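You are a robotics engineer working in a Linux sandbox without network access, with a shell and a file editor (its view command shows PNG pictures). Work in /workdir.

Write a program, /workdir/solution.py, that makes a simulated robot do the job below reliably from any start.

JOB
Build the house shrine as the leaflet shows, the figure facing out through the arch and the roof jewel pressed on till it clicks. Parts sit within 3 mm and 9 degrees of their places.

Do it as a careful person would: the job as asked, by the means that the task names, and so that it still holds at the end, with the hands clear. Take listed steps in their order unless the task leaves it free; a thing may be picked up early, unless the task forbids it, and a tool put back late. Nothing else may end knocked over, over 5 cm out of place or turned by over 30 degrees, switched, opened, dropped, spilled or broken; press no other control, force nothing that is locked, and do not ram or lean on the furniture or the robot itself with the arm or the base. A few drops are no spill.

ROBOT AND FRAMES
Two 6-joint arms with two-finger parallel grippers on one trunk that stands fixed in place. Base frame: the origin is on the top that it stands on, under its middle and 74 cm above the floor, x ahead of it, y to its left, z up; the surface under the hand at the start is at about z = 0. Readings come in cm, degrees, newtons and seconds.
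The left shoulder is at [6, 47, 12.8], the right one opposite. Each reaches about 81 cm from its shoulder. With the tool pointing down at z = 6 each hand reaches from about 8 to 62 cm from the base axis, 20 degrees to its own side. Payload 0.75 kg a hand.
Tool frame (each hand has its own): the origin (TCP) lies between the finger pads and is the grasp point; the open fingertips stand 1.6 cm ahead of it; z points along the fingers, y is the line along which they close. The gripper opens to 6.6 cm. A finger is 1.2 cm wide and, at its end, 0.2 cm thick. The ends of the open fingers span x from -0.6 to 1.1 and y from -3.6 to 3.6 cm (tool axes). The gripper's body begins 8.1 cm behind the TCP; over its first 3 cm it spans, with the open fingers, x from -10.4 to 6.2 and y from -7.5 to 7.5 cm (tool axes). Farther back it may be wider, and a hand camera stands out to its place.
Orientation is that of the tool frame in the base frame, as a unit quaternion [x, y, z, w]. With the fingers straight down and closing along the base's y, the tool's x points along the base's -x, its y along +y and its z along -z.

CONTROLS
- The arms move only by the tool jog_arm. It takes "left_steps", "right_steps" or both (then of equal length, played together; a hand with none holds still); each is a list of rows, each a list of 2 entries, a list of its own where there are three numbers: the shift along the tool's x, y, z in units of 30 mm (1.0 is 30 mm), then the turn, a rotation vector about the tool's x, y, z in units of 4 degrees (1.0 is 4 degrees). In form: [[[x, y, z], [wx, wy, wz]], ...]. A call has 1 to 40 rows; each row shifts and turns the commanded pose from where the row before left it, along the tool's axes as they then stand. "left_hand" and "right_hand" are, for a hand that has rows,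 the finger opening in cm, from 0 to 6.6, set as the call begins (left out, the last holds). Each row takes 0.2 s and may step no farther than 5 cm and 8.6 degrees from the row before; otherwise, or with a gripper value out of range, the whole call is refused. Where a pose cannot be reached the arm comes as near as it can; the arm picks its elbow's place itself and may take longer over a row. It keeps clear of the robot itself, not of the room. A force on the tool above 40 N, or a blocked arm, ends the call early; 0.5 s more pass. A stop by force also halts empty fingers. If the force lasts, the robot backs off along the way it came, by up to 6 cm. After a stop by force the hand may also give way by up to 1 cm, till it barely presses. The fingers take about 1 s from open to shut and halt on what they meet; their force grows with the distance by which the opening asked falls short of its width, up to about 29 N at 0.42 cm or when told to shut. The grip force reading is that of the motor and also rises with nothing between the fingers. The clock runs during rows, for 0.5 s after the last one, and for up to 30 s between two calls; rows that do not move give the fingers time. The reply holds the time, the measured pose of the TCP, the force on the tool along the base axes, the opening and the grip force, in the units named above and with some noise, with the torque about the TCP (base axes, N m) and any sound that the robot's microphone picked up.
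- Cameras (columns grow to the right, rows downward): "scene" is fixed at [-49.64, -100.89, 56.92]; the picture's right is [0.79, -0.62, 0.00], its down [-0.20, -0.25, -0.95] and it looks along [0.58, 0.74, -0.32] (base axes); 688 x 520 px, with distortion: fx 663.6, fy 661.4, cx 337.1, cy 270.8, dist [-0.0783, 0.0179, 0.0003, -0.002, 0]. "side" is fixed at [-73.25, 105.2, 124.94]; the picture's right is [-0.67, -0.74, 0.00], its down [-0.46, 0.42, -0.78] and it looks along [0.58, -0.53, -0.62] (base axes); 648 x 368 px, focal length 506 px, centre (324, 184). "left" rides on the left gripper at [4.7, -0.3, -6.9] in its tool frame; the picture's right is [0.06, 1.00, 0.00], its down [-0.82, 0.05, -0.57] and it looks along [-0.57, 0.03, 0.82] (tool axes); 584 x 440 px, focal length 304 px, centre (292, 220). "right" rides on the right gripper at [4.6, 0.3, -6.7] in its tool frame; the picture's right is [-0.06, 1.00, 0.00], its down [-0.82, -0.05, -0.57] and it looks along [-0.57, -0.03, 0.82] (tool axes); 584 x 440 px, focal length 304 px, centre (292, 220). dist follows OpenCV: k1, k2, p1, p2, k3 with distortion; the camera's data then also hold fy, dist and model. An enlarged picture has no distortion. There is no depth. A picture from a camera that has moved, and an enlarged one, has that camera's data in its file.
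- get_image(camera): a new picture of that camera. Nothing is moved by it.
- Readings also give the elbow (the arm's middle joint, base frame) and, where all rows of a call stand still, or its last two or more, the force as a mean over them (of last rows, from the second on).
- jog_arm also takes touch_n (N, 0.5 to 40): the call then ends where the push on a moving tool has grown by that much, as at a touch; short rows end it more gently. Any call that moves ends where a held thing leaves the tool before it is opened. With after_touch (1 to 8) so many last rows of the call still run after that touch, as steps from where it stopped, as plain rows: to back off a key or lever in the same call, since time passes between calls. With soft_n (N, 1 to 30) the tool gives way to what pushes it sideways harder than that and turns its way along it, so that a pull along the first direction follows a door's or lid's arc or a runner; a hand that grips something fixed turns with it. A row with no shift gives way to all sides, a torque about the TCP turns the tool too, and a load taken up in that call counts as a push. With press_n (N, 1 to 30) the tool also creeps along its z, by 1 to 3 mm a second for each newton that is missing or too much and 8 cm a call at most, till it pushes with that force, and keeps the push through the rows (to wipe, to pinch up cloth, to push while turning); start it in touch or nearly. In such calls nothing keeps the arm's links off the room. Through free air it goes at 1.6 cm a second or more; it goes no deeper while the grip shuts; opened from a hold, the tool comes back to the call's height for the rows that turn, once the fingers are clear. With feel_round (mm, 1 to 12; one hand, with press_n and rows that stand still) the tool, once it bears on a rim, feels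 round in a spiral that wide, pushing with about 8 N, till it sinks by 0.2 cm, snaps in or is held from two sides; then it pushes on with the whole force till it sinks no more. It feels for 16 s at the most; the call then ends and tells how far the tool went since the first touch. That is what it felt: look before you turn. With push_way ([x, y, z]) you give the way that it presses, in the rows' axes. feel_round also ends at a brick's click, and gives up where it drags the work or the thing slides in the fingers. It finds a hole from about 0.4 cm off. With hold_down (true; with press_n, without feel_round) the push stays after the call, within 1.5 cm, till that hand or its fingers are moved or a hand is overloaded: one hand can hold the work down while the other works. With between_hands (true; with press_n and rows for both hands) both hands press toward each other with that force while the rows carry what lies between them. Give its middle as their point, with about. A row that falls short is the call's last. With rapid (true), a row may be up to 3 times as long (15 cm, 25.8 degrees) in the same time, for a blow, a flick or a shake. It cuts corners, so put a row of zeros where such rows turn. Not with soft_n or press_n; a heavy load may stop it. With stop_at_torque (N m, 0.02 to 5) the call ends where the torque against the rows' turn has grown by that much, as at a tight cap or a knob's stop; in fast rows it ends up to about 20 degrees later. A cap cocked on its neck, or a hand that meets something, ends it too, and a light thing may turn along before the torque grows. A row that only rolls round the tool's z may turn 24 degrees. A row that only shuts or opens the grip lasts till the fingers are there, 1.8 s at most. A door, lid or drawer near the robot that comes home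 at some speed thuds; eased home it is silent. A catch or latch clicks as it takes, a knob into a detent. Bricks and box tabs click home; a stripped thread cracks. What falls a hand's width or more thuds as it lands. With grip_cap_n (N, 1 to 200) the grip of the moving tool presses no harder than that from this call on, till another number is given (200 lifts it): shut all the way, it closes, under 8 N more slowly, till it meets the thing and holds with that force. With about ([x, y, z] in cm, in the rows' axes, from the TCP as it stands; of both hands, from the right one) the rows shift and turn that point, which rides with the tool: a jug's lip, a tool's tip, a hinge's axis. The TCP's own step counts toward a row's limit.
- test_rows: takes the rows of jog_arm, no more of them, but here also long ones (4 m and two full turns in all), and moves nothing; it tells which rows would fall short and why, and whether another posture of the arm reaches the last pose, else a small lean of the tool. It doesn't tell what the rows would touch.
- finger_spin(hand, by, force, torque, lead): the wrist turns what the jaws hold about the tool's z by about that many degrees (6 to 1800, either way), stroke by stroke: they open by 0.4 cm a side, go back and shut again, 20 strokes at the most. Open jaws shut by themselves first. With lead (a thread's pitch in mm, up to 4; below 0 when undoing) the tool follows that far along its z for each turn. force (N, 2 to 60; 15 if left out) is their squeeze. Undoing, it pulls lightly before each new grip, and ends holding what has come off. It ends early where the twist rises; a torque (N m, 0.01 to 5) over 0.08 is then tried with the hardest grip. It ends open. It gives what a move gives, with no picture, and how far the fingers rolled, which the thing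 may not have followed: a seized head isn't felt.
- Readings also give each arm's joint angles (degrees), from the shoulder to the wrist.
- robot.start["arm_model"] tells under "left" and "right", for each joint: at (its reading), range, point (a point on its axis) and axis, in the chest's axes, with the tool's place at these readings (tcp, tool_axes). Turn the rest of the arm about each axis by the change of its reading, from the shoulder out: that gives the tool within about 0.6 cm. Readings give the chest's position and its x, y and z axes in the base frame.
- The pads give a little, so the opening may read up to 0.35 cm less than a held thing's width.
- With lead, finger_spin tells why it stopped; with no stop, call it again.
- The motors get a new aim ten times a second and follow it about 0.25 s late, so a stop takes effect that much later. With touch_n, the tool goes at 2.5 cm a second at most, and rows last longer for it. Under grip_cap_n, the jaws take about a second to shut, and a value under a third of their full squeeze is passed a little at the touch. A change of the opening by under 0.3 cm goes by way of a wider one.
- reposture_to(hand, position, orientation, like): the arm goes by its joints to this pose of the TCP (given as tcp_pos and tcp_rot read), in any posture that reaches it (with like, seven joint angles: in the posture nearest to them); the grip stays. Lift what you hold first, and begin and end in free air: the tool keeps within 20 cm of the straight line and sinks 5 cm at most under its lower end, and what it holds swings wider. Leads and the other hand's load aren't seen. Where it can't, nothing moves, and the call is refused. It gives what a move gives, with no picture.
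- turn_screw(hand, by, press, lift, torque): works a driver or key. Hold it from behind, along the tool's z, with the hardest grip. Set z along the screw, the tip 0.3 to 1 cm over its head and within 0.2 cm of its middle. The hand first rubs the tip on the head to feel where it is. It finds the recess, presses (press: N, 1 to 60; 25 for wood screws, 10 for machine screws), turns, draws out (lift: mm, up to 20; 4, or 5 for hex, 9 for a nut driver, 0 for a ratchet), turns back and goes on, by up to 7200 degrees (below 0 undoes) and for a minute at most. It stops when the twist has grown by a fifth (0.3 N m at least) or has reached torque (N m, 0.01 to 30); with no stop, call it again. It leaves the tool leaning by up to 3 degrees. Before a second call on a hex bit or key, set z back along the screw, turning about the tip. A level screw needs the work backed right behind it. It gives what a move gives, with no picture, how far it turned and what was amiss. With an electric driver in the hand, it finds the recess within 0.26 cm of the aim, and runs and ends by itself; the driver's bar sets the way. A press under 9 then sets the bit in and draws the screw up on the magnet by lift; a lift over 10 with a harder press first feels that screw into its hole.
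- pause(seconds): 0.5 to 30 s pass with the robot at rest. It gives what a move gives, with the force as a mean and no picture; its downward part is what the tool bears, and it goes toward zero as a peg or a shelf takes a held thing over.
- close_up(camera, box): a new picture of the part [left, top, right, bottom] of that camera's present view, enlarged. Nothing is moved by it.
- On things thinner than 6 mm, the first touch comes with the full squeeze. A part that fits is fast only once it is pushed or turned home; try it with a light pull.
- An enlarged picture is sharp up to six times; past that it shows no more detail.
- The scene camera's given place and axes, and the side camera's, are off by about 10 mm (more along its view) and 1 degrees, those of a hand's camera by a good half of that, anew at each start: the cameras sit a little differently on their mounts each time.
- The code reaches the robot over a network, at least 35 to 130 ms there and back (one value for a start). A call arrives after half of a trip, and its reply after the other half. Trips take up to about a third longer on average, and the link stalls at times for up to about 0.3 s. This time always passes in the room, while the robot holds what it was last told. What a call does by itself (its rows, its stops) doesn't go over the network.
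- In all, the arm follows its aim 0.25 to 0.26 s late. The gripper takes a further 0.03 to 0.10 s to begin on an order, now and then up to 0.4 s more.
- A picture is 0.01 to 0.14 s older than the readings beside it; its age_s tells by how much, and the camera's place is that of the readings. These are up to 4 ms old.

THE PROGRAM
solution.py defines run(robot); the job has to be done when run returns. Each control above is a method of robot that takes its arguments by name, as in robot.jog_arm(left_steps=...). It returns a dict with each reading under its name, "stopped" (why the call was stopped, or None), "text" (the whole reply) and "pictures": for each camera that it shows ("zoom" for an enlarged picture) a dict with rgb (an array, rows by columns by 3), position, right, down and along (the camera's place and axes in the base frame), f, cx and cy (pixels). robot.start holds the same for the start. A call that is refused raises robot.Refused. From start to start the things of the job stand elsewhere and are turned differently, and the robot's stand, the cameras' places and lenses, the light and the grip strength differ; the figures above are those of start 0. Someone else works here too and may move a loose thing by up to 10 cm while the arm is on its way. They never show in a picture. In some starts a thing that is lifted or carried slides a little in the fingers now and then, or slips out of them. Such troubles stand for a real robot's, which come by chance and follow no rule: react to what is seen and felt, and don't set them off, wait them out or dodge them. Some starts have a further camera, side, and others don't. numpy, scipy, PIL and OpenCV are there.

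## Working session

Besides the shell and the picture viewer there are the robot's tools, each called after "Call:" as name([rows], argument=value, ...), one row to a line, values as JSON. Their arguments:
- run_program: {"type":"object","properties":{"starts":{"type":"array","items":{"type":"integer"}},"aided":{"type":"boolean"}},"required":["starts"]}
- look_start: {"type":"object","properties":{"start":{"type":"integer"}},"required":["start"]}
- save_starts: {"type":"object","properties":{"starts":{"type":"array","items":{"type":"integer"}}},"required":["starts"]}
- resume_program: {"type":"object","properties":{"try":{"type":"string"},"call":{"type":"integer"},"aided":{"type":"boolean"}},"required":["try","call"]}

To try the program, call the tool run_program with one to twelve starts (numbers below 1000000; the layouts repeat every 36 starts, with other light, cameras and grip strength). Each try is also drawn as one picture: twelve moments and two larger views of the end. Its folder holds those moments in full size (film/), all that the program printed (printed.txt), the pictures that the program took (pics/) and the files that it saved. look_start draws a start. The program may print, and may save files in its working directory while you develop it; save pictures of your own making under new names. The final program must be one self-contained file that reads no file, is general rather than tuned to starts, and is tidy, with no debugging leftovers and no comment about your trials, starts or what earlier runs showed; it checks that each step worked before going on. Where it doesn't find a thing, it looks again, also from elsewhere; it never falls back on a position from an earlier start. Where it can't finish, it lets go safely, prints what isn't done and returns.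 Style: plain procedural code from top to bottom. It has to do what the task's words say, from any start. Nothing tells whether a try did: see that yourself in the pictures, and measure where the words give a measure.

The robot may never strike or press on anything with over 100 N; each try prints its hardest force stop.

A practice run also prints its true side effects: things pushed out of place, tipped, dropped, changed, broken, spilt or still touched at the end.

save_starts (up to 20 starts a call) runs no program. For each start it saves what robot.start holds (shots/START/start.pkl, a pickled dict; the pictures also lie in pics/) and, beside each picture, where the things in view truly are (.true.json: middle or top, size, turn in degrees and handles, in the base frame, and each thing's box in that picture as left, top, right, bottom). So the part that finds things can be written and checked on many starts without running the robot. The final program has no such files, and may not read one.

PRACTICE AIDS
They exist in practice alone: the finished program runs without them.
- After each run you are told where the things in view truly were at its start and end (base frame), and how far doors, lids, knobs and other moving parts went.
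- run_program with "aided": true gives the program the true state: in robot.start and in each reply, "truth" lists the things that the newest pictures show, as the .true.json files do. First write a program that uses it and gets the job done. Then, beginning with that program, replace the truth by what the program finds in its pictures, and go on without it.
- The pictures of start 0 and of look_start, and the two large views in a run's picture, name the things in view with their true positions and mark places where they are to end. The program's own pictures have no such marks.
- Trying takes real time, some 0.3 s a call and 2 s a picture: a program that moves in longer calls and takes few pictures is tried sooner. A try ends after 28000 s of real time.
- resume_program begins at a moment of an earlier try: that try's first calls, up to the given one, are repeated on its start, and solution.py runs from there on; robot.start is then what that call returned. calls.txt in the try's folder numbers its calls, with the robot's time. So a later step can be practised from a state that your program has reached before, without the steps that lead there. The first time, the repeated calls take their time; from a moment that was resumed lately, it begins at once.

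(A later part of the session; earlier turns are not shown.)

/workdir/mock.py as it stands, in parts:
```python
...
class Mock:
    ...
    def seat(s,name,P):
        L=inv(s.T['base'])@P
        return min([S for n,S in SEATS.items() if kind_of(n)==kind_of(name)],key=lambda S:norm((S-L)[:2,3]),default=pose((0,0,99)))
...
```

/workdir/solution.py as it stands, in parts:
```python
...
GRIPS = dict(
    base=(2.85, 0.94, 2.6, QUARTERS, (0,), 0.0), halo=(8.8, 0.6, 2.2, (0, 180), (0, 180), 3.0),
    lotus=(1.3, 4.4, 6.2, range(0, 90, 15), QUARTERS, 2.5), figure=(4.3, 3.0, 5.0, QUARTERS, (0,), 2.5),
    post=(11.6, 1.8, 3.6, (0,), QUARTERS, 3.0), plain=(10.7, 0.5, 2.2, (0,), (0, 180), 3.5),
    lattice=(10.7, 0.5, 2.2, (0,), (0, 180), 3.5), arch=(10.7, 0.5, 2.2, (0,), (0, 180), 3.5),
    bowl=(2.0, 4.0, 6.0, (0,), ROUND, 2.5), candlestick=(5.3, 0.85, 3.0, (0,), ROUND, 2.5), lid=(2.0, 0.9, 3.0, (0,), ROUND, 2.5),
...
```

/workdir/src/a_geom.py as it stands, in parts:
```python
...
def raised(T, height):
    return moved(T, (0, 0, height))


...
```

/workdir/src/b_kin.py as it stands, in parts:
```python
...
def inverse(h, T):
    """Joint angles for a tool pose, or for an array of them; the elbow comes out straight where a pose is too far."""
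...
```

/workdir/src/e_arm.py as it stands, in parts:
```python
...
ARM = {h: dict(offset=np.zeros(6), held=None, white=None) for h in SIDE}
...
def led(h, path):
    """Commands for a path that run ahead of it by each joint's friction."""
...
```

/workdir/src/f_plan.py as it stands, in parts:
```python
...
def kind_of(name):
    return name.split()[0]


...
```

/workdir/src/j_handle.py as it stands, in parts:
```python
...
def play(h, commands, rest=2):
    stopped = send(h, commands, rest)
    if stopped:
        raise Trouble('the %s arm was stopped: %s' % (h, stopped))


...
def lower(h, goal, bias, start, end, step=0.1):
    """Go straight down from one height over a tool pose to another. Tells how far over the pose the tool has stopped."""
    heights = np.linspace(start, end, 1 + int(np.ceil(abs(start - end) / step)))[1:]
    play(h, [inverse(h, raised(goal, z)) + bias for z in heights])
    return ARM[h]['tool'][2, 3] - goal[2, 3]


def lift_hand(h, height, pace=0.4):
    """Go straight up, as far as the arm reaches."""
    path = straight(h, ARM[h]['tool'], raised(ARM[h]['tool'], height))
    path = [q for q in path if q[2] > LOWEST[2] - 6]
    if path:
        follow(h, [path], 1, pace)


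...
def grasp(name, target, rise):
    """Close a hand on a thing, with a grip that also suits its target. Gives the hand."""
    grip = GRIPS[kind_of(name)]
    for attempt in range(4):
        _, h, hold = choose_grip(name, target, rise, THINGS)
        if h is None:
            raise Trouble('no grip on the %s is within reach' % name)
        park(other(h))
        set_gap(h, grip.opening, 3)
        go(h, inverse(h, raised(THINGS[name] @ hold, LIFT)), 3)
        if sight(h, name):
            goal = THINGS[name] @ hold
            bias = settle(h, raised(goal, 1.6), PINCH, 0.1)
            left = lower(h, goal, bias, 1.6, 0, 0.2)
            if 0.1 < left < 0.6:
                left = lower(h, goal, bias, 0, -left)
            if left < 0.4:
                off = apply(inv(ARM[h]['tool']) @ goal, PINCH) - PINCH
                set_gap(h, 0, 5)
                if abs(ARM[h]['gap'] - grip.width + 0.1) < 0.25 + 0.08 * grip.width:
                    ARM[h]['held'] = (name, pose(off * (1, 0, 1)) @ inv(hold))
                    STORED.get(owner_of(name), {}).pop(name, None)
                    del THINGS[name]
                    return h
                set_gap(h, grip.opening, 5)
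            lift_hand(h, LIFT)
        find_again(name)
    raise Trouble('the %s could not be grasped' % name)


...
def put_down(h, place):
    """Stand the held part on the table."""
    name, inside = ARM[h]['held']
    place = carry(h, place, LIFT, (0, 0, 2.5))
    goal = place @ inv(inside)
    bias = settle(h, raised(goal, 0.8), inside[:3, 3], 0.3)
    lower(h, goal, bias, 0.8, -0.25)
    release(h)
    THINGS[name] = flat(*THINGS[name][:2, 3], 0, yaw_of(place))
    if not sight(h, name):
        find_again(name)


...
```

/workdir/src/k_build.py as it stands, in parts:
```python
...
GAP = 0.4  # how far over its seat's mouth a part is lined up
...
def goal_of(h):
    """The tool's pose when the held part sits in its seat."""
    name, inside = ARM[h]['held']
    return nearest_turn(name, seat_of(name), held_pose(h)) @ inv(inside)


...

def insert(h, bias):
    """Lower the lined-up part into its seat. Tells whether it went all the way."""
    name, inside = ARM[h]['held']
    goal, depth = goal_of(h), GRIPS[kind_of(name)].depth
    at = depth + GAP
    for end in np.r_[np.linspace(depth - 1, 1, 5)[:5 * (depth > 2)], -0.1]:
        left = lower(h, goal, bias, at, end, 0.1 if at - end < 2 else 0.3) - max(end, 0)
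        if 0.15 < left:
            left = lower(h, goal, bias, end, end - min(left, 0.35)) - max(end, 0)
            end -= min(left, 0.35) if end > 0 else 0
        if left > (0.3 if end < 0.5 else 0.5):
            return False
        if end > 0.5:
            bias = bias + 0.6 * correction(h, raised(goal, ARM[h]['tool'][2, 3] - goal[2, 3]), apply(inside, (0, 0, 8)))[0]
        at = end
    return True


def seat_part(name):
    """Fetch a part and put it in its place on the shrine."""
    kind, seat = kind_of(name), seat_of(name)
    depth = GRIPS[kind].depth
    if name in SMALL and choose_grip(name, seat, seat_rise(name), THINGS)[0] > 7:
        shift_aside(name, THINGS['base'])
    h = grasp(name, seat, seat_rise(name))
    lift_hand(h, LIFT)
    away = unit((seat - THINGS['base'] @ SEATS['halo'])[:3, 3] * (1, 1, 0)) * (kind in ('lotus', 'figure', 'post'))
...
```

```bash
cd /workdir; python - <<'E'
p='/workdir/src/k_build.py';s=open(p).read()
a=s.index('def insert');b=s.index('def seat_part')
s=s[:a]+'''def insert(h, bias):
    """Lower the lined-up part into its seat. Tells whether it went all the way."""
    goal, depth = goal_of(h), GRIPS[kind_of(ARM[h]['held'][0])].depth
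    at = depth - 1 if depth > 2 else 0
    left = bear_down(h, goal, bias, depth + GAP, at - 0.1)
    while at > 0 and left < at + 0.5:
        path = [inverse(h, raised(goal, z)) for z in np.linspace(at, at - 2.2, 8)[1:]]
        play(h, led(h, path))
        at = round(at - 2.2, 1)
        left = bear_down(h, goal, ARM[h]['command'] - path[-1], at, at - 0.1, 0.3 if at else 0.12)
    return left < 0.3


'''+s[b:]
open(p,'w').write(s)
p='/workdir/src/j_handle.py';s=open(p).read()
s=s.replace('''def lift_hand(''','''def bear_down(h, goal, bias, start, end, enough=0.2, step=0.1):
    """Lower the tool, and follow up for as long as it lags but still sinks. Tells how far over the pose it has stopped."""
    left, aim_at = lower(h, goal, bias, start, end, step), end
    for _ in range(4):
        if left - end < enough:
            break
        more = min(left - end, 0.3)
        left, before, aim_at = lower(h, goal, bias, aim_at, aim_at - more), left, aim_at - more
        if before - left < 0.06:
            break
    return left


def lift_hand(''')
s=s.replace("""            left = lower(h, goal, bias, 1.6, 0, 0.2)
            if 0.1 < left < 0.6:
                left = lower(h, goal, bias, 0, -left)
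            if left < 0.4:""","""            if bear_down(h, goal, bias, 1.6, 0, 0.12, 0.2) < 0.4:""")
s=s.replace("    lower(h, goal, bias, 0.8, -0.25)","    bear_down(h, goal, bias, 0.8, -0.2)")
open(p,'w').write(s)
p='/workdir/src/k_build.py';s=open(p).read()
s=s.replace("at, at - 0.1, 0.3 if at else 0.12)","at, at - 0.1, 0.45 if at else 0.2)")
open(p,'w').write(s)
E
(time FROM="post 4" python mock.py 2 exp/log.py) > /tmp/m2.txt 2>&1 & (time FROM="post 4" python -m cProfile -o /tmp/prof mock.py 5 exp/log.py) > /tmp/m5.txt 2>&1; wait; cut -c1-160 /tmp/m2.txt | grep -v "settle\|sight\|grasp\|lower\| ++ " | head -70; tail -7 /tmp/m5.txt | cut -c1-220; grep -h "COLL\|UNREA" /tmp/m[25].txt; python -c "
import pstats;pstats.Stats('/tmp/prof').sort_stats('cumtime').print_stats(32)" | cut -c1-130 | tail -34
```

```text
 619.2 ===== plain
 649.0   gauge 2 plain +++ share 0.85 suits 0.78 moved [-0.01 -0.07  0.1   0.41 -0.42 -0.15] off [ 0.1  -0.02 14.17  0.43  0.1  -0.12] sd [0.25 0.28 0.25]
   [mock] release plain [ 0.07  0.03  0.01 -0.02 -0.26  0.03]
 682.4 CHECKPOINT plain cpu 19
 682.4 ===== lattice 1
 716.2   gauge 7 lattice 1 +++ share 0.90 suits 0.86 moved [-0.08 -0.16  0.09 -0.02 -0.01  0.22] off [ 0.21 -0.04 14.26  0.1  -0.21  0.09] sd [0.24 0.27 0.27]
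   [mock] release lattice 1 [-0.03  0.18  0.01  0.22  0.11  0.05]
 753.4 CHECKPOINT lattice 1 cpu 42
 753.4 ===== lattice 2
 784.8   gauge 12 lattice 2 +++ share 0.86 suits 0.82 moved [-0.1  -0.15  0.06  0.15  0.08  0.29] off [ 0.21 -0.11 14.2  -0.21 -0.05  0.17] sd [0.24 0.23 0.21]
 824.6   gauge 15 lattice 2 +++ share 0.89 suits 0.86 moved [ 0.04  0.02  0.    0.01 -0.07 -0.04] off [-0.    0.02 12.37 -0.1  -0.14 -0.03] sd [0.21 0.18 0.19]
   [mock] release lattice 2 [ 0.05  0.06  0.    0.01 -0.08  0.07]
 854.4 CHECKPOINT lattice 2 cpu 69
 854.4 ===== arch
 884.2   gauge 19 arch +++ share 0.89 suits 0.78 moved [-0.15 -0.1   0.06  0.47  0.26  0.2 ] off [ 0.1  -0.09 14.4   0.03  0.66 -0.01] sd [0.26 0.29 0.23]
   [mock] release arch [ 0.14  0.05 -0.   -0.01 -0.15 -0.15]
 922.2 CHECKPOINT arch cpu 97
 922.2 ===== bowl
 957.0   gauge 24 bowl +++ share 0.98 suits 0.75 moved [-0.18 -0.22  0.03  0.54 -0.39  0.  ] off [ 0.14 -0.18  3.    0.54  0.5   0.  ] sd [0.2  0.19 0.16]
   [mock] release bowl [ 0.03 -0.01 -0.    0.35  0.12  0.  ]
 977.4 CHECKPOINT bowl cpu 121
 977.4 ===== candlestick 1
1011.6   gauge 29 candlestick 1 +++ share 0.88 suits 0.73 moved [-0.12 -0.17  0.03 -0.17  0.26  0.01] off [ 0.04  0.    3.06 -0.08  0.01 -0.  ] sd [0.14 0.15 0.
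   [mock] release candlestick 1 [-0.    0.04  0.01  0.31  0.03  0.  ]
1026.2 CHECKPOINT candlestick 1 cpu 157
1026.2 ===== candlestick 2
1051.8   gauge 34 candlestick 2 +++ share 0.92 suits 0.74 moved [-0.09 -0.16 -0.01  0.07  0.06 -0.  ] off [ 0.29 -0.09  2.83 -0.11 -0.05  0.  ] sd [0.13 0.13 0.
   [mock] release candlestick 2 [ 0.01 -0.01  0.    0.13 -0.04 -0.  ]
1068.0 CHECKPOINT candlestick 2 cpu 182
1068.0 ===== lid
1104.0   gauge 39 lid +++ share 0.94 suits 0.80 moved [-0.17 -0.2   0.    0.26  0.42  0.  ] off [ 0.11 -0.11  2.95 -0.2   0.43  0.  ] sd [0.12 0.2  0.2 ]
   [mock] release lid [ 0.   -0.01 -0.    0.21 -0.14 -0.  ]
1118.2 CHECKPOINT lid cpu 211
1118.2 ===== ceiling
1155.8   gauge 44 ceiling -++ share 0.93 suits 0.81 moved [-0.06 -0.04  0.03 -0.2   0.01  0.19] off [ 0.03  0.17  3.35  0.06 -0.21  0.4 ] sd [0.28 0.35 0.24]
1157.6   gauge 45 ceiling -+ share 0.94 suits 0.84 moved [ 0.01 -0.   -0.01  0.01  0.01 -0.06] off [-0.01 -0.04  1.32  0.03 -0.03 -0.2 ] sd [0.93 0.62 0.48]
   [mock] release ceiling [ 0.   -0.04  0.   -0.17 -0.12  0.05]
1166.0   gauge 47 ceiling -+ share 0.95 suits 0.86 moved [ 0.01  0.01 -0.02 -0.04  0.03 -0.11] off [ 0.    0.01 -0.02 -0.04 -0.03 -0.11] sd [0.8  0.59 0.63]
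1172.0 CHECKPOINT ceiling cpu 237
1172.0 ===== roof
1202.6   gauge 49 roof -++ share 0.87 suits 0.72 moved [-0.05 -0.01  0.01  0.19 -0.02  0.14] off [0.02 0.06 3.67 0.18 0.08 0.12] sd [0.35 0.32 0.36]
1206.4   gauge 50 roof -+ share 0.87 suits 0.69 moved [-0.01  0.01 -0.01 -0.12 -0.05  0.01] off [-0.05 -0.01  1.79 -0.03  0.08 -0.02] sd [0.54 0.76 0.74]
1211.2   gauge 51 roof -+ share 0.86 suits 0.70 moved [-0.01  0.    0.01 -0.05  0.03 -0.07] off [-0.02  0.03 -0.01  0.    0.11 -0.03] sd [0.54 0.75 0.84]
   [mock] release roof [ 0.05  0.01  0.01  0.24 -0.05  0.08]
1215.8   gauge 52 roof -+ share 0.85 suits 0.70 moved [-0.02  0.02  0.   -0.12  0.1  -0.05] off [-0.03 -0.01  0.   -0.13 -0.08 -0.05] sd [0.53 0.68 0.74]
1222.6 CHECKPOINT roof cpu 261
1222.6 ===== jewel
1254.8   gauge 54 jewel +++ share 1.00 suits 0.82 moved [-0.06  0.02  0.   -0.58  0.2   0.01] off [-0.06  0.    3.01 -0.3  -0.32 -0.  ] sd [0.48 0.5  0.44]
   [mock] release jewel [ 0.02  0.03  0.01  0.24 -0.06  0.  ]
1270.0 CHECKPOINT jewel cpu 282
built 18 1273.0 cpu 282
sim 1273.0000000001169 calls 681 pics 240 cpu 236.78947474499986 mock cpu 45.074505929000146

real	4m44.797s
user	4m40.448s
sys	0m1.552s
1158.0 CHECKPOINT jewel cpu 294
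built 18 1160.8 cpu 294
sim 1160.8000000001 calls 635 pics 233 cpu 248.5017441439999 mock cpu 45.58492233400009

real	4m59.585s
user	4m52.095s
sys	0m2.127s
    441/1    0.006    0.000  299.284  299.284 {built-in method builtins.exec}
        1    0.001    0.001  299.284  299.284 mock.py:1(<module>)
        1    0.000    0.000  297.636  297.636 exp/log.py:167(run)
        1    0.001    0.001  297.634  297.634 exp/log.py:137(whole_job)
       11    0.004    0.000  297.518   27.047 /workdir/src/k_build.py:129(seat_part)
   131/97    0.002    0.000  229.408    2.365 exp/log.py:71(<lambda>)
       44    0.012    0.000  216.558    4.922 exp/log.py:75(_)
       33    0.001    0.000  216.543    6.562 /workdir/src/k_build.py:90(measure_held)
       44    0.010    0.000  216.147    4.912 /workdir/src/k_build.py:64(gauge)
     3004    7.284    0.002  173.525    0.058 /workdir/src/c_vision.py:53(outline)
     3004   75.405    0.025  158.841    0.053 /workdir/src/c_vision.py:29(cast)
      154    0.006    0.000  145.680    0.946 /workdir/src/c_vision.py:253(locate)
      198    3.230    0.016  136.100    0.687 /workdir/src/c_vision.py:167(fit)
      154    0.392    0.003   82.350    0.535 /workdir/src/c_vision.py:239(search)
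  1408201   80.217    0.000   80.217    0.000 {method 'reduce' of 'numpy.ufunc' objects}
       44    0.006    0.000   56.058    1.274 /workdir/src/k_build.py:47(observe)
      334    0.006    0.000   47.227    0.141 exp/log.py:24(f)
      110    0.013    0.000   37.786    0.344 /workdir/src/e_arm.py:120(look)
      112   16.107    0.144   37.651    0.336 mock.py:79(picture)
       87    0.007    0.000   30.410    0.350 mock.py:104(close_up)
       44    0.000    0.000   27.180    0.618 /workdir/src/c_vision.py:275(recognise)
      836    6.329    0.008   25.982    0.031 /workdir/src/c_vision.py:222(agreement)
   437559    0.711    0.000   22.930    0.000 {method 'max' of 'numpy.ndarray' objects}
       22    0.002    0.000   20.512    0.932 /workdir/src/f_plan.py:196(face)
   471072    0.745    0.000   20.203    0.000 {method 'min' of 'numpy.ndarray' objects}
       22    1.410    0.064   16.052    0.730 /workdir/src/f_plan.py:170(vantages)
    12543    0.734    0.000   15.223    0.001 /workdir/src/f_plan.py:85(clearance)
   280006   13.876    0.000   13.997    0.000 /workdir/src/c_vision.py:14(project)
```

```bash
cd /workdir; ls; wc -l src/*.py exp/log.py
```

```text
__pycache__
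build.sh
dev.py
exp
layouts
layouts.py
mock.py
mont.py
pics
runs
shots
show.py
solution.py
src
src_old
start0
t.py
t2.py
tools_truth.py
  131 src/a_geom.py
   68 src/b_kin.py
  285 src/c_vision.py
   88 src/d_models.py
  136 src/e_arm.py
  203 src/f_plan.py
  215 src/g_find.py
  102 src/h_learn.py
  195 src/i_grip.py
  197 src/j_handle.py
  163 src/k_build.py
   12 src/l_main.py
  176 exp/log.py
 1971 total
```

```bash
cd /workdir; cat src/a_geom.py src/b_kin.py src/c_vision.py
```

```text
from collections import namedtuple
from itertools import product

import cv2
import numpy as np
from scipy.linalg import block_diag
from scipy.sparse.csgraph import dijkstra
from scipy.spatial import ConvexHull
from scipy.spatial.distance import cdist
from scipy.spatial.transform import Rotation


# ---------------------------------------------------------------- poses (4x4, cm)

def pose(p=(0, 0, 0), R=None):
    T = np.eye(4)
    T[:3, 3] = p
    if R is not None:
        T[:3, :3] = R
    return T


def rot(axis, degrees):
    return Rotation.from_euler(axis, degrees, degrees=True).as_matrix()


def from_vec(v):
    return cv2.Rodrigues(np.asarray(v, float))[0]


def to_vec(R):
    return Rotation.from_matrix(R).as_rotvec()


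def flat(x, y, z=0.0, yaw=0.0):
    return pose((x, y, z), rot('z', yaw))


def inv(T):
    return pose(-T[:3, :3].T @ T[:3, 3], T[:3, :3].T)


def apply(T, points):
    return np.asarray(points, float) @ T[:3, :3].T + T[:3, 3]


def nudge(T, step):
    """The pose shifted by step[:3] and turned about its origin by step[3:] (outer axes)."""
    return pose(T[:3, 3] + step[:3], from_vec(step[3:]) @ T[:3, :3])


def moved(T, shift):
    return pose(shift) @ T


def raised(T, height):
    return moved(T, (0, 0, height))


def between(A, B):
    """The step that nudges A onto B."""
    return np.r_[B[:3, 3] - A[:3, 3], to_vec(B[:3, :3] @ A[:3, :3].T)]


def yaw_of(T):
    return np.degrees(np.arctan2(T[1, 0] - T[0, 1], T[0, 0] + T[1, 1]))


def level(T):
    return flat(T[0, 3], T[1, 3], 0, yaw_of(T))


def lean_of(T):
    return np.degrees(np.arccos(np.clip(T[2, 2], -1, 1)))


def wrap(degrees, period=360.0):
    return (degrees + period / 2) % period - period / 2


def unit(v):
    v = np.asarray(v, float)
    return v / (np.linalg.norm(v, axis=-1, keepdims=True) + 1e-12)


def norm(v):
    return float(np.linalg.norm(v))


# ---------------------------------------------------------------- convex solids

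def solid(points, stuff, creases=True):
    """A convex piece of one material: its planes, and its edges with the faces beside them."""
    points = np.asarray(points, float)
    hull = ConvexHull(points)
    planes, face = np.unique(np.round(hull.equations, 5) + 0.0, axis=0, return_inverse=True)
    face = face.ravel()
    edges = []
    for i, triangle in enumerate(hull.simplices):
        for k, j in enumerate(hull.neighbors[i]):
            if i < j and planes[face[i], :3] @ planes[face[j], :3] < 0.9999:
                edges.append((triangle[(k + 1) % 3], triangle[(k + 2) % 3], face[i], face[j]))
    edges = np.array(edges)
    bend = np.sum(planes[edges[:, 2], :3] * planes[edges[:, 3], :3], axis=1)
    return dict(points=points, planes=planes, edges=edges, stuff=stuff, sharp=(bend < 0.6) & creases, round=False)


def stack(levels, stuff, x=0.0, y=0.0, creases=True):
    """A rectangular piece from its (half width, half depth, height) levels."""
    return solid([(x + i * a, y + j * b, z) for a, b, z in levels for i in (-1, 1) for j in (-1, 1)], stuff, creases)


def box(a, b, z0, z1, stuff, x=0.0, y=0.0, creases=True):
    return stack([(a, b, z0), (a, b, z1)], stuff, x, y, creases)


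def turned(profile, stuff, x=0.0, y=0.0, squash=1.0, creases=False):
    """A round piece from its (radius, height) profile."""
    angles = np.arange(24) * np.pi / 12
    points = [(x + r * np.cos(a), y + squash * r * np.sin(a), z) for r, z in profile for a in angles]
    return dict(solid(points, stuff, creases), round=(x, y, squash) == (0, 0, 1))


def sheet(outline, half, stuff, creases=True):
    """A plate in the x-z plane from the right half of its outline."""
    return solid([(i * x, j * half, z) for x, z in outline for i in (-1, 1) for j in (-1, 1)], stuff, creases)


def joined(parts):
    """One model from several, each with its pose."""
    return [dict(piece, points=apply(T, piece['points']), planes=piece['planes'] @ inv(T), round=False) for model, T in parts for piece in model]


# ---------------------------------------------------------------- arm kinematics (degrees)

SIDE = dict(left=1.0, right=-1.0)
SHOULDER = {h: np.array([6.0, 47.0 * s, 12.8]) for h, s in SIDE.items()}
UPPER, CRANK, FORE, HAND = 30.0, 5.955, 30.0, 19.98
JOINTS = [0, 1, 3, 4, 5, 6]
LOWEST = np.array([-170, -95, 26, -170, 12, -171.0])
HIGHEST = np.array([170, 66, 165, 170, 122, 171.0])


def turn_y(a):
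    c, s = np.cos(a), np.sin(a)
    return np.array([[c, 0, s], [0, 1, 0], [-s, 0, c]])


def turn_z(a):
    c, s = np.cos(a), np.sin(a)
    return np.array([[c, -s, 0], [s, c, 0], [0, 0, 1]])


def chain(h, q):
    """The tool's pose, and each joint's axis and a point on it."""
    a, sign = np.radians(q), -SIDE[h]
    R0 = turn_z(sign * a[0])
    R1 = R0 @ turn_y(a[1])
    R2 = R1 @ turn_y(a[2])
    R3 = R2 @ turn_z(sign * a[3])
    R4 = R3 @ turn_y(a[4])
    elbow = SHOULDER[h] + R1 @ (CRANK, 0, UPPER)
    wrist = elbow + R2[:, 2] * FORE
    axes = np.array([sign * R0[:, 2], R0[:, 1], R0[:, 1], sign * R2[:, 2], R3[:, 1], sign * R4[:, 2]])
    points = np.array([SHOULDER[h], SHOULDER[h], elbow, wrist, wrist, wrist])
    return pose(wrist + R4[:, 2] * HAND, R4 @ turn_z(sign * a[5])), axes, points


def forward(h, q):
    return chain(h, q)[0]


def jacobian(h, q):
    """The tool's shift (cm) and turn (radians) for one degree of each joint."""
    T, axes, points = chain(h, q)
    return np.radians(np.vstack([np.cross(axes, T[:3, 3] - points).T, axes.T]))


def inverse(h, T):
    """Joint angles for a tool pose, or for an array of them; the elbow comes out straight where a pose is too far."""
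    x, y, z = np.moveaxis(T[..., :3, 3] - HAND * T[..., :3, 2] - SHOULDER[h], -1, 0)
    upper, crank, sign = np.hypot(UPPER, CRANK), np.arctan2(CRANK, UPPER), -SIDE[h]
    bend = np.arccos(np.clip((x * x + y * y + z * z - upper ** 2 - FORE ** 2) / (2 * upper * FORE), -1, 1))
    lift = np.arctan2(np.hypot(x, y), z) - np.arctan2(FORE * np.sin(bend), upper + FORE * np.cos(bend))
    waist, (a, b, c) = np.arctan2(y, x), np.moveaxis(T[..., :3, :3], (-2, -1), (0, 1))
    a, b = np.cos(waist) * a + np.sin(waist) * b, np.cos(waist) * b - np.sin(waist) * a
    a, c = np.cos(lift + bend) * a - np.sin(lift + bend) * c, np.sin(lift + bend) * a + np.cos(lift + bend) * c
    return np.degrees(np.stack([sign * waist, lift - crank, bend + crank, sign * np.arctan2(b[2], a[2]),
                                np.arccos(np.clip(c[2], -1, 1)), sign * np.arctan2(c[1], -c[0])], -1))


def slack(q):
    """Degrees to the nearest end of the joint ranges that the program uses."""
    return np.minimum(q - LOWEST, HIGHEST - q).min(-1)


def aim(yaw, tilt=0.0):
    """Fingers down, the camera facing yaw; tilt swings the fingertips that way."""
    return turn_z(np.radians(yaw)) @ turn_y(np.radians(180.0 - tilt))


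# ---------------------------------------------------------------- fitting models to pictures

COLOURS = dict(table=(125, 122, 116), red=(175, 55, 45), pit=(95, 25, 22), gold=(200, 150, 45), tan=(175, 145, 95),
               brown=(52, 40, 38), robe=(120, 52, 32), slate=(58, 58, 62), black=(32, 30, 30), paper=(200, 196, 190))
STUFFS = list(COLOURS)
KINDS = np.array([3, 0, 0, 1, 1, 2, 0, 2, 2, 3])
OPPONENT = np.array([[0.25, 0.25, 0.25], [1.0, -1.0, 0.0], [0.4, 0.4, -0.8]], np.float32)
SHADES = np.array([COLOURS[s] for s in STUFFS]) @ OPPONENT.T
RECENT = []


def project(view, points):
    c = (np.asarray(points, float) - view['T'][:3, 3]) @ view['T'][:3, :3]
    return c[..., :2] / np.maximum(c[..., 2:], 0.3) * view['f'] + view['c']


def rays(view, pixels):
    d = (np.asarray(pixels, float) - view['c']) / view['f']
    return np.concatenate([d, np.ones(d.shape[:-1] + (1,))], -1) @ view['T'][:3, :3].T


def on_level(view, pixels, z):
    d = rays(view, pixels)
    return view['T'][:3, 3] + d * (z - view['T'][2, 3]) / np.minimum(d[..., 2:], -1e-3)


def cast(view, pixels, scene):
    """What each pixel shows of the scene, a list of (model, pose): depth, entry, material, normal."""
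    d = rays(view, pixels)
    depth, owner = np.full(len(d), 1e3), np.full(len(d), -1)
    stuff, normal = np.zeros(len(d), int), np.zeros((len(d), 3))
    for n, (model, T) in enumerate(scene):
        eye = apply(inv(T), view['T'][:3, 3])
        for piece in model:
            uv = project(view, apply(T, piece['points']))
            near = np.flatnonzero(np.all((pixels >= uv.min(0)) & (pixels <= uv.max(0)), axis=1))
            if not len(near):
                continue
            N = piece['planes'][:, :3]
            rate = d[near] @ T[:3, :3] @ N.T
            t = -(N @ eye + piece['planes'][:, 3]) / np.where(np.abs(rate) < 1e-9, 1e-9, rate)
            entry = np.where(rate < 0, t, -1e9)
            first = entry.max(1)
            hit = (first < np.where(rate >= 0, t, 1e9).min(1)) & (first > 0) & (first < depth[near])
            i = near[hit]
            depth[i], owner[i], stuff[i] = first[hit], n, STUFFS.index(piece['stuff'])
            normal[i] = N[entry.argmax(1)[hit]] @ T[:3, :3].T
    return depth, owner, stuff, normal


def outline(view, model, T, others=(), spacing=5.0):
    """Points along the model's visible edges, with their picture normals and the colour step expected there."""
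    eye = apply(inv(T), view['T'][:3, 3])
    ends, source = [], []
    for n, piece in enumerate(model):
        front = piece['planes'][:, :3] @ eye + piece['planes'][:, 3] > 0
        e = piece['edges']
        e = e[(front[e[:, 2]] != front[e[:, 3]]) | (front[e[:, 2]] & piece['sharp'])]
        ends.append(piece['points'][e[:, :2]])
        source.append(np.c_[np.full(len(e), n), e[:, :2]])
    ends, source = np.concatenate(ends), np.concatenate(source)
    uv = project(view, apply(T, ends))
    length = np.linalg.norm(uv[:, 1] - uv[:, 0], axis=1)
    count = np.diff(np.r_[0, np.round(np.cumsum(np.minimum(length, 1500) / spacing))]).astype(int)
    edge = np.repeat(np.arange(len(ends)), count)
    t = (np.arange(len(edge)) - np.repeat(np.cumsum(count) - count, count) + 0.5) / count[edge]
    points = ends[edge, 0] + t[:, None] * (ends[edge, 1] - ends[edge, 0])
    across = unit(uv[edge, 1] - uv[edge, 0])[:, ::-1] * (1, -1)
    world = apply(T, points)
    at = project(view, world)
    far = (world - view['T'][:3, 3]) @ view['T'][:3, 2]
    keep = np.flatnonzero(np.all((at > 4) & (at < np.array(view['img'].shape[1::-1]) - 5), axis=1) & (far > 1))
    points, across, at, far, edge, t = (a[keep] for a in (points, across, at, far, edge, t))
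    scene = [(model, T)] + list(others)
    depth, owner, stuff, normal = (a.reshape((4, len(at)) + a.shape[1:]) for a in cast(
        view, np.concatenate([at + k * across for k in (-0.4, 0.4, -3, 3)]), scene))
    hidden = (depth[:2] < far - 0.25).any(0) | ((owner > 0) & (depth < far - 0.25)).any(0)
    own = ((owner[:2] == 0) & (np.abs(depth[:2] - far) < 0.6)).any(0)
    differs = (stuff[0] != stuff[1]) | (np.sum(normal[0] * normal[1], axis=1) < 0.7)
    keep = ~hidden & own & differs
    step, kinds = SHADES[stuff[1]] - SHADES[stuff[0]], KINDS[stuff[:2].T]
    round_ = np.array([piece['round'] for piece in model])[source[edge, 0]]
    return dict(points=points[keep], across=across[keep], step=step[keep], kinds=kinds[keep], round=round_[keep], source=source[edge][keep], t=t[keep])


def cached(view, key, make):
    """A picture derived from the view; the latest few are kept."""
    if key not in view['layers']:
        view['layers'][key] = make()
        RECENT.append((view['layers'], key))
        if len(RECENT) > 14:
            layers, old = RECENT.pop(0)
            layers.pop(old, None)
    return view['layers'][key]


def layer(view, blur):
    """The picture in opponent colours, smoothed."""
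    return cached(view, blur, lambda: cv2.GaussianBlur(view['img'].astype(np.float32) @ OPPONENT.T, (0, 0), blur))


def sample(image, pixels):
    pixels = (pixels - 0.5).astype(np.float32)
    return cv2.remap(image, pixels[..., 0], pixels[..., 1], cv2.INTER_LINEAR, borderMode=cv2.BORDER_REPLICATE)


def edge_strength(view, marks, at, reach):
    """How much each place along each normal looks like the expected edge, from 0 to 1."""
    stride = max(0.5, reach / 16)
    offsets = np.arange(-reach - stride, reach + 1.5 * stride, stride)
    line = at[:, None] + offsets[None, :, None] * marks['across'][:, None]
    image = layer(view, 0.8 if stride < 1 else 1.5)
    side = marks['across'][:, None, ::-1] * (1.5, -1.5)
    profile = (sample(image, line) + sample(image, line + side) + sample(image, line - side)) / 3
    slope = (profile[:, 2:] - profile[:, :-2]) / (2 * stride) / (profile[:, :, 0].mean(1) + 25)[:, None, None]
    known = np.linalg.norm(marks['step'], axis=1) > 1
    size = np.linalg.norm(slope, axis=2)
    agree = np.einsum('nsk,nk->ns', slope, unit(marks['step'])) / (size + 1e-6)
    raw = size * np.where(known[:, None], np.clip(0.25 + 1.25 * agree, 0.1, 1), 0.7)
    return offsets[1:-1], raw


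def match(view, marks, T, reach):
    """For each mark, the offset of the likeliest edge within reach, and a weight."""
    at = project(view, apply(T, marks['points']))
    offsets, raw = edge_strength(view, marks, at, reach)
    peak = np.zeros(raw.shape, bool)
    peak[:, 1:-1] = (raw[:, 1:-1] >= raw[:, :-2]) & (raw[:, 1:-1] > raw[:, 2:])
    score = peak * raw / (raw + 0.05) * np.exp(-0.5 * (offsets / (0.8 * reach)) ** 2)
    i, k = np.arange(len(at)), np.clip(score.argmax(1), 1, len(offsets) - 2)
    a, b, c = raw[i, k - 1], raw[i, k], raw[i, k + 1]
    offset = offsets[k] + np.clip(0.5 * (a - c) / np.minimum(a - 2 * b + c, -1e-9), -1, 1) * (offsets[1] - offsets[0])
    weight = peak[i, k] * np.clip((b - 0.008) / 0.03, 0, 1)
    return at + offset[:, None] * marks['across'], weight


def pixel_rates(view, points, across, centre):
    """How far points move along their picture normals for a shift of their body and a turn about centre."""
    R = view['T'][:3, :3]
    c = (points - view['T'][:3, 3]) @ R
    g = np.c_[across, -np.sum(across * c[:, :2], axis=1) / c[:, 2]] * (view['f'] / c[:, 2:]) @ R.T
    return np.c_[g, np.cross(points - centre, g)]


def spread(shift, turn, axes=np.eye(3), lever=(0, 0, 0)):
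    """The covariance of a pose known to so many cm and degrees, along and about axes that lie at lever from its origin."""
    A = np.kron(np.eye(2), axes)
    A[:3, 3:] = np.cross(lever, axes.T).T
    return A @ np.diag(np.r_[np.broadcast_to(shift, 3), np.radians(np.broadcast_to(turn, 3))] ** 2) @ A.T


def body(model, T, doubt):
    """A model to be fitted, with the guess at its pose and that guess's covariance."""
    return dict(model=model, T=T, guess=T, doubt=doubt, share=0.0)


def scenery(bodies, but=None):
    return [(b['model'], b['T']) for b in bodies if b is not but]


def move_view(view, M):
    view['T'], view['hand'] = M @ view['T'], [(model, M @ T) for model, T in view['hand']]


def fit(views, bodies, others=(), pivot=None, reaches=(6, 4, 3, 2.5)):
    """Refine the bodies' poses on the edges of the views; with a pivot, the cameras give a little about it.
    Each body is told the share of its edges that was found. Gives the covariance of all poses."""
    count = len(bodies) + len(views) * (pivot is not None)
    cameras = [body(None, pose(pivot), spread(0.15, 0.35)) for _ in range(count - len(bodies))]
    prior = block_diag(*[np.linalg.inv(b['doubt']) for b in bodies + cameras])
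    for reach in reaches:
        found = []
        for (i, b), (j, view) in product(enumerate(bodies), enumerate(views)):
            marks = outline(view, b['model'], b['T'], scenery(bodies, b) + list(others) + view['hand'])
            if len(marks['t']) > 5:
                found.append((i, j, marks) + match(view, marks, b['T'], reach))
        for _ in range(4):
            H, g = prior.copy(), prior @ np.concatenate([between(b['T'], b['guess']) for b in bodies + cameras])
            tally = np.zeros((len(bodies), len(views), 2))
            for i, j, marks, target, weight in found:
                points = apply(bodies[i]['T'], marks['points'])
                miss = np.sum((target - project(views[j], points)) * marks['across'], axis=1)
                J = np.zeros((len(miss), count, 6))
                J[:, i] = pixel_rates(views[j], points, marks['across'], bodies[i]['T'][:3, 3])
                axis = bodies[i]['T'][:3, 2]
                J[:, i, 3:] -= np.outer(marks['round'] * (J[:, i, 3:] @ axis), axis)
                if cameras:
                    J[:, len(bodies) + j] = -pixel_rates(views[j], points, marks['across'], pivot)
                J, w = J.reshape(len(miss), -1), weight / (1 + (miss / (0.3 * reach)) ** 2) ** 2 / (1.0 + 0.02 * len(miss))
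                H, g = H + J.T @ (J * w[:, None]), g + J.T @ (w * miss)
                tally[i, j] = np.sum(weight * (np.abs(miss) < 1.5)), len(miss)
            for n, (b, step) in enumerate(zip(bodies + cameras, np.linalg.solve(H, g).reshape(-1, 6))):
                b['T'], before = nudge(b['T'], step), b['T']
                if n >= len(bodies):
                    move_view(views[n - len(bodies)], b['T'] @ inv(before))
    for b, counts in zip(bodies, tally):
        b['share'], b['counts'] = counts[:, 0].sum() / max(counts[:, 1].sum(), 10), counts
    return np.linalg.inv(H)


def ramp(x, low, high):
    return np.clip((x - low) / (high - low), 0, 1)


def sharp_tints(view):
    r, g, b = cv2.split(cv2.GaussianBlur(view['img'].astype(np.float32), (0, 0), 0.7) / view['white'])
    warm, sunny = (r - g) / (r + g + 0.25), (g - b) / (g + b + 0.25)
    lit = ramp(r, 0.36, 0.5)
    red = ramp(warm, 0.08, 0.16) * ramp(warm - 0.8 * sunny, -0.02, 0.04) * lit
    yellow = ramp(sunny, 0.05, 0.11) * (lit - red)
    dark = ramp(-(r + g + b) / 3, -0.66, -0.46) * (1 - red - yellow)
    return cv2.merge([red, yellow, dark, ramp(b, 0.9, 1.6)])


def tints(view, blur):
    """How reddish, yellowish, dark and bright each pixel is."""
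    return cached(view, ('tints', blur), lambda: cv2.GaussianBlur(cached(view, 'tints', lambda: sharp_tints(view)), (0, 0), blur))


def agreement(view, marks, T, steps, width):
    """For each step of the pose, how well the tints on both sides of the outline suit the model."""
    use = np.flatnonzero(marks['kinds'][:, 0] != marks['kinds'][:, 1])
    use = use[::1 + len(use) // 140]
    if not len(use):
        return np.zeros(len(steps))
    arms = marks['points'][use] @ T[:3, :3].T
    turns = Rotation.from_rotvec(steps[:, 3:]).as_matrix()
    at = project(view, arms @ turns.transpose(0, 2, 1) + (T[:3, 3] + steps[:, :3])[:, None])
    image, across = tints(view, round(width * 0.5, 1)), marks['across'][use] * width
    wanted = np.eye(4)[marks['kinds'][use]] * (1, 1, 1, 0)
    change = sample(image, at + across) - sample(image, at - across)
    inside = np.all((at > 0) & (at < view['img'].shape[1::-1]), axis=2)
    wanted = wanted[:, 1] - wanted[:, 0]
    return np.mean(inside * np.einsum('hnk,nk->hn', change, wanted) / np.abs(wanted).sum(1), axis=1)


def search(views, b, others=(), widths=(6, 4, 2.5, 2)):
    """Move a body to the pose near its guess whose outline best suits the tints."""
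    dice = np.random.default_rng(0)
    root, prior = np.linalg.cholesky(b['doubt']).T, np.linalg.inv(b['doubt'])
    steps = dice.normal(size=(2500, 6)) @ root * 1.2
    for n, width in enumerate(widths):
        T, here = b['T'], between(b['guess'], b['T'])
        score = np.mean([agreement(v, outline(v, b['model'], T, list(others) + v['hand']), T, steps - here, width)
                         for v in views], axis=0)
        order = np.argsort(0.004 * np.sum(steps @ prior * steps, axis=1) - score)[:20]
        b['T'], b['suits'], elite = nudge(b['guess'], steps[order[0]]), score[order[0]], steps[order]
        steps = np.r_[elite, np.repeat(elite, 40, axis=0) + dice.normal(size=(800, 6)) @ root * 0.35 * 0.55 ** n]


def locate(views, model, guess, doubt, others=()):
    """Search for a model near a guess, then fit it. Gives the body."""
    b = dict(body(model, guess, doubt), views=[dict(view) for view in views])
    search(views, b, others)
    fit(b['views'], [b], others, b['T'][:3, 3] if len(views) > 1 else None)
    return b


def likeness(view, model, T, others):
    """How well a posed model explains the edges and the tints of a picture."""
    scene, size = list(others) + view['hand'], np.array(view['img'].shape[1::-1])
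    marks = outline(view, model, T, scene, 3)
    if len(marks['t']) < 6:
        return 0.0
    at = project(view, apply(T, marks['points']))
    edges = edge_strength(view, marks, at, 1.5)[1].max(1)
    pixels = np.stack(np.meshgrid(*np.linspace(*np.clip([at.min(0) - 6, at.max(0) + 6], 1, size - 1), 32).T), -1)
    _, owner, stuff, _ = cast(view, pixels.reshape(-1, 2), [(model, T)] + scene)
    wrong = np.abs(sample(tints(view, 1.0), pixels).reshape(-1, 4) - np.eye(4)[KINDS[stuff]]) @ (2, 4, 0, 0)
    return np.mean(edges / (edges + 0.03)) - np.mean(wrong * (owner == 0))


def recognise(views, model, guess, doubt, yaws, others=()):
    """Locate a model at each of several turns about its own axis; gives the likeliest body."""
    first = locate(views, model, guess, doubt, others)
    if len(yaws) == 1:
        return first
    doubt = spread(np.minimum(np.sqrt(np.diag(doubt)[:3]), 0.25), (0.3, 0.3, 5))
    found = [locate(views, model, first['T'] @ flat(0, 0, 0, yaw), doubt, others) for yaw in yaws]
    best = max(found, key=lambda b: sum(likeness(view, model, b['T'], others) for view in b['views']))
    best['guess'] = best['T']
    fit(best['views'], [best], others, best['T'][:3, 3] if len(views) > 1 else None, (4, 4, 3, 2.5))
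    return best
```

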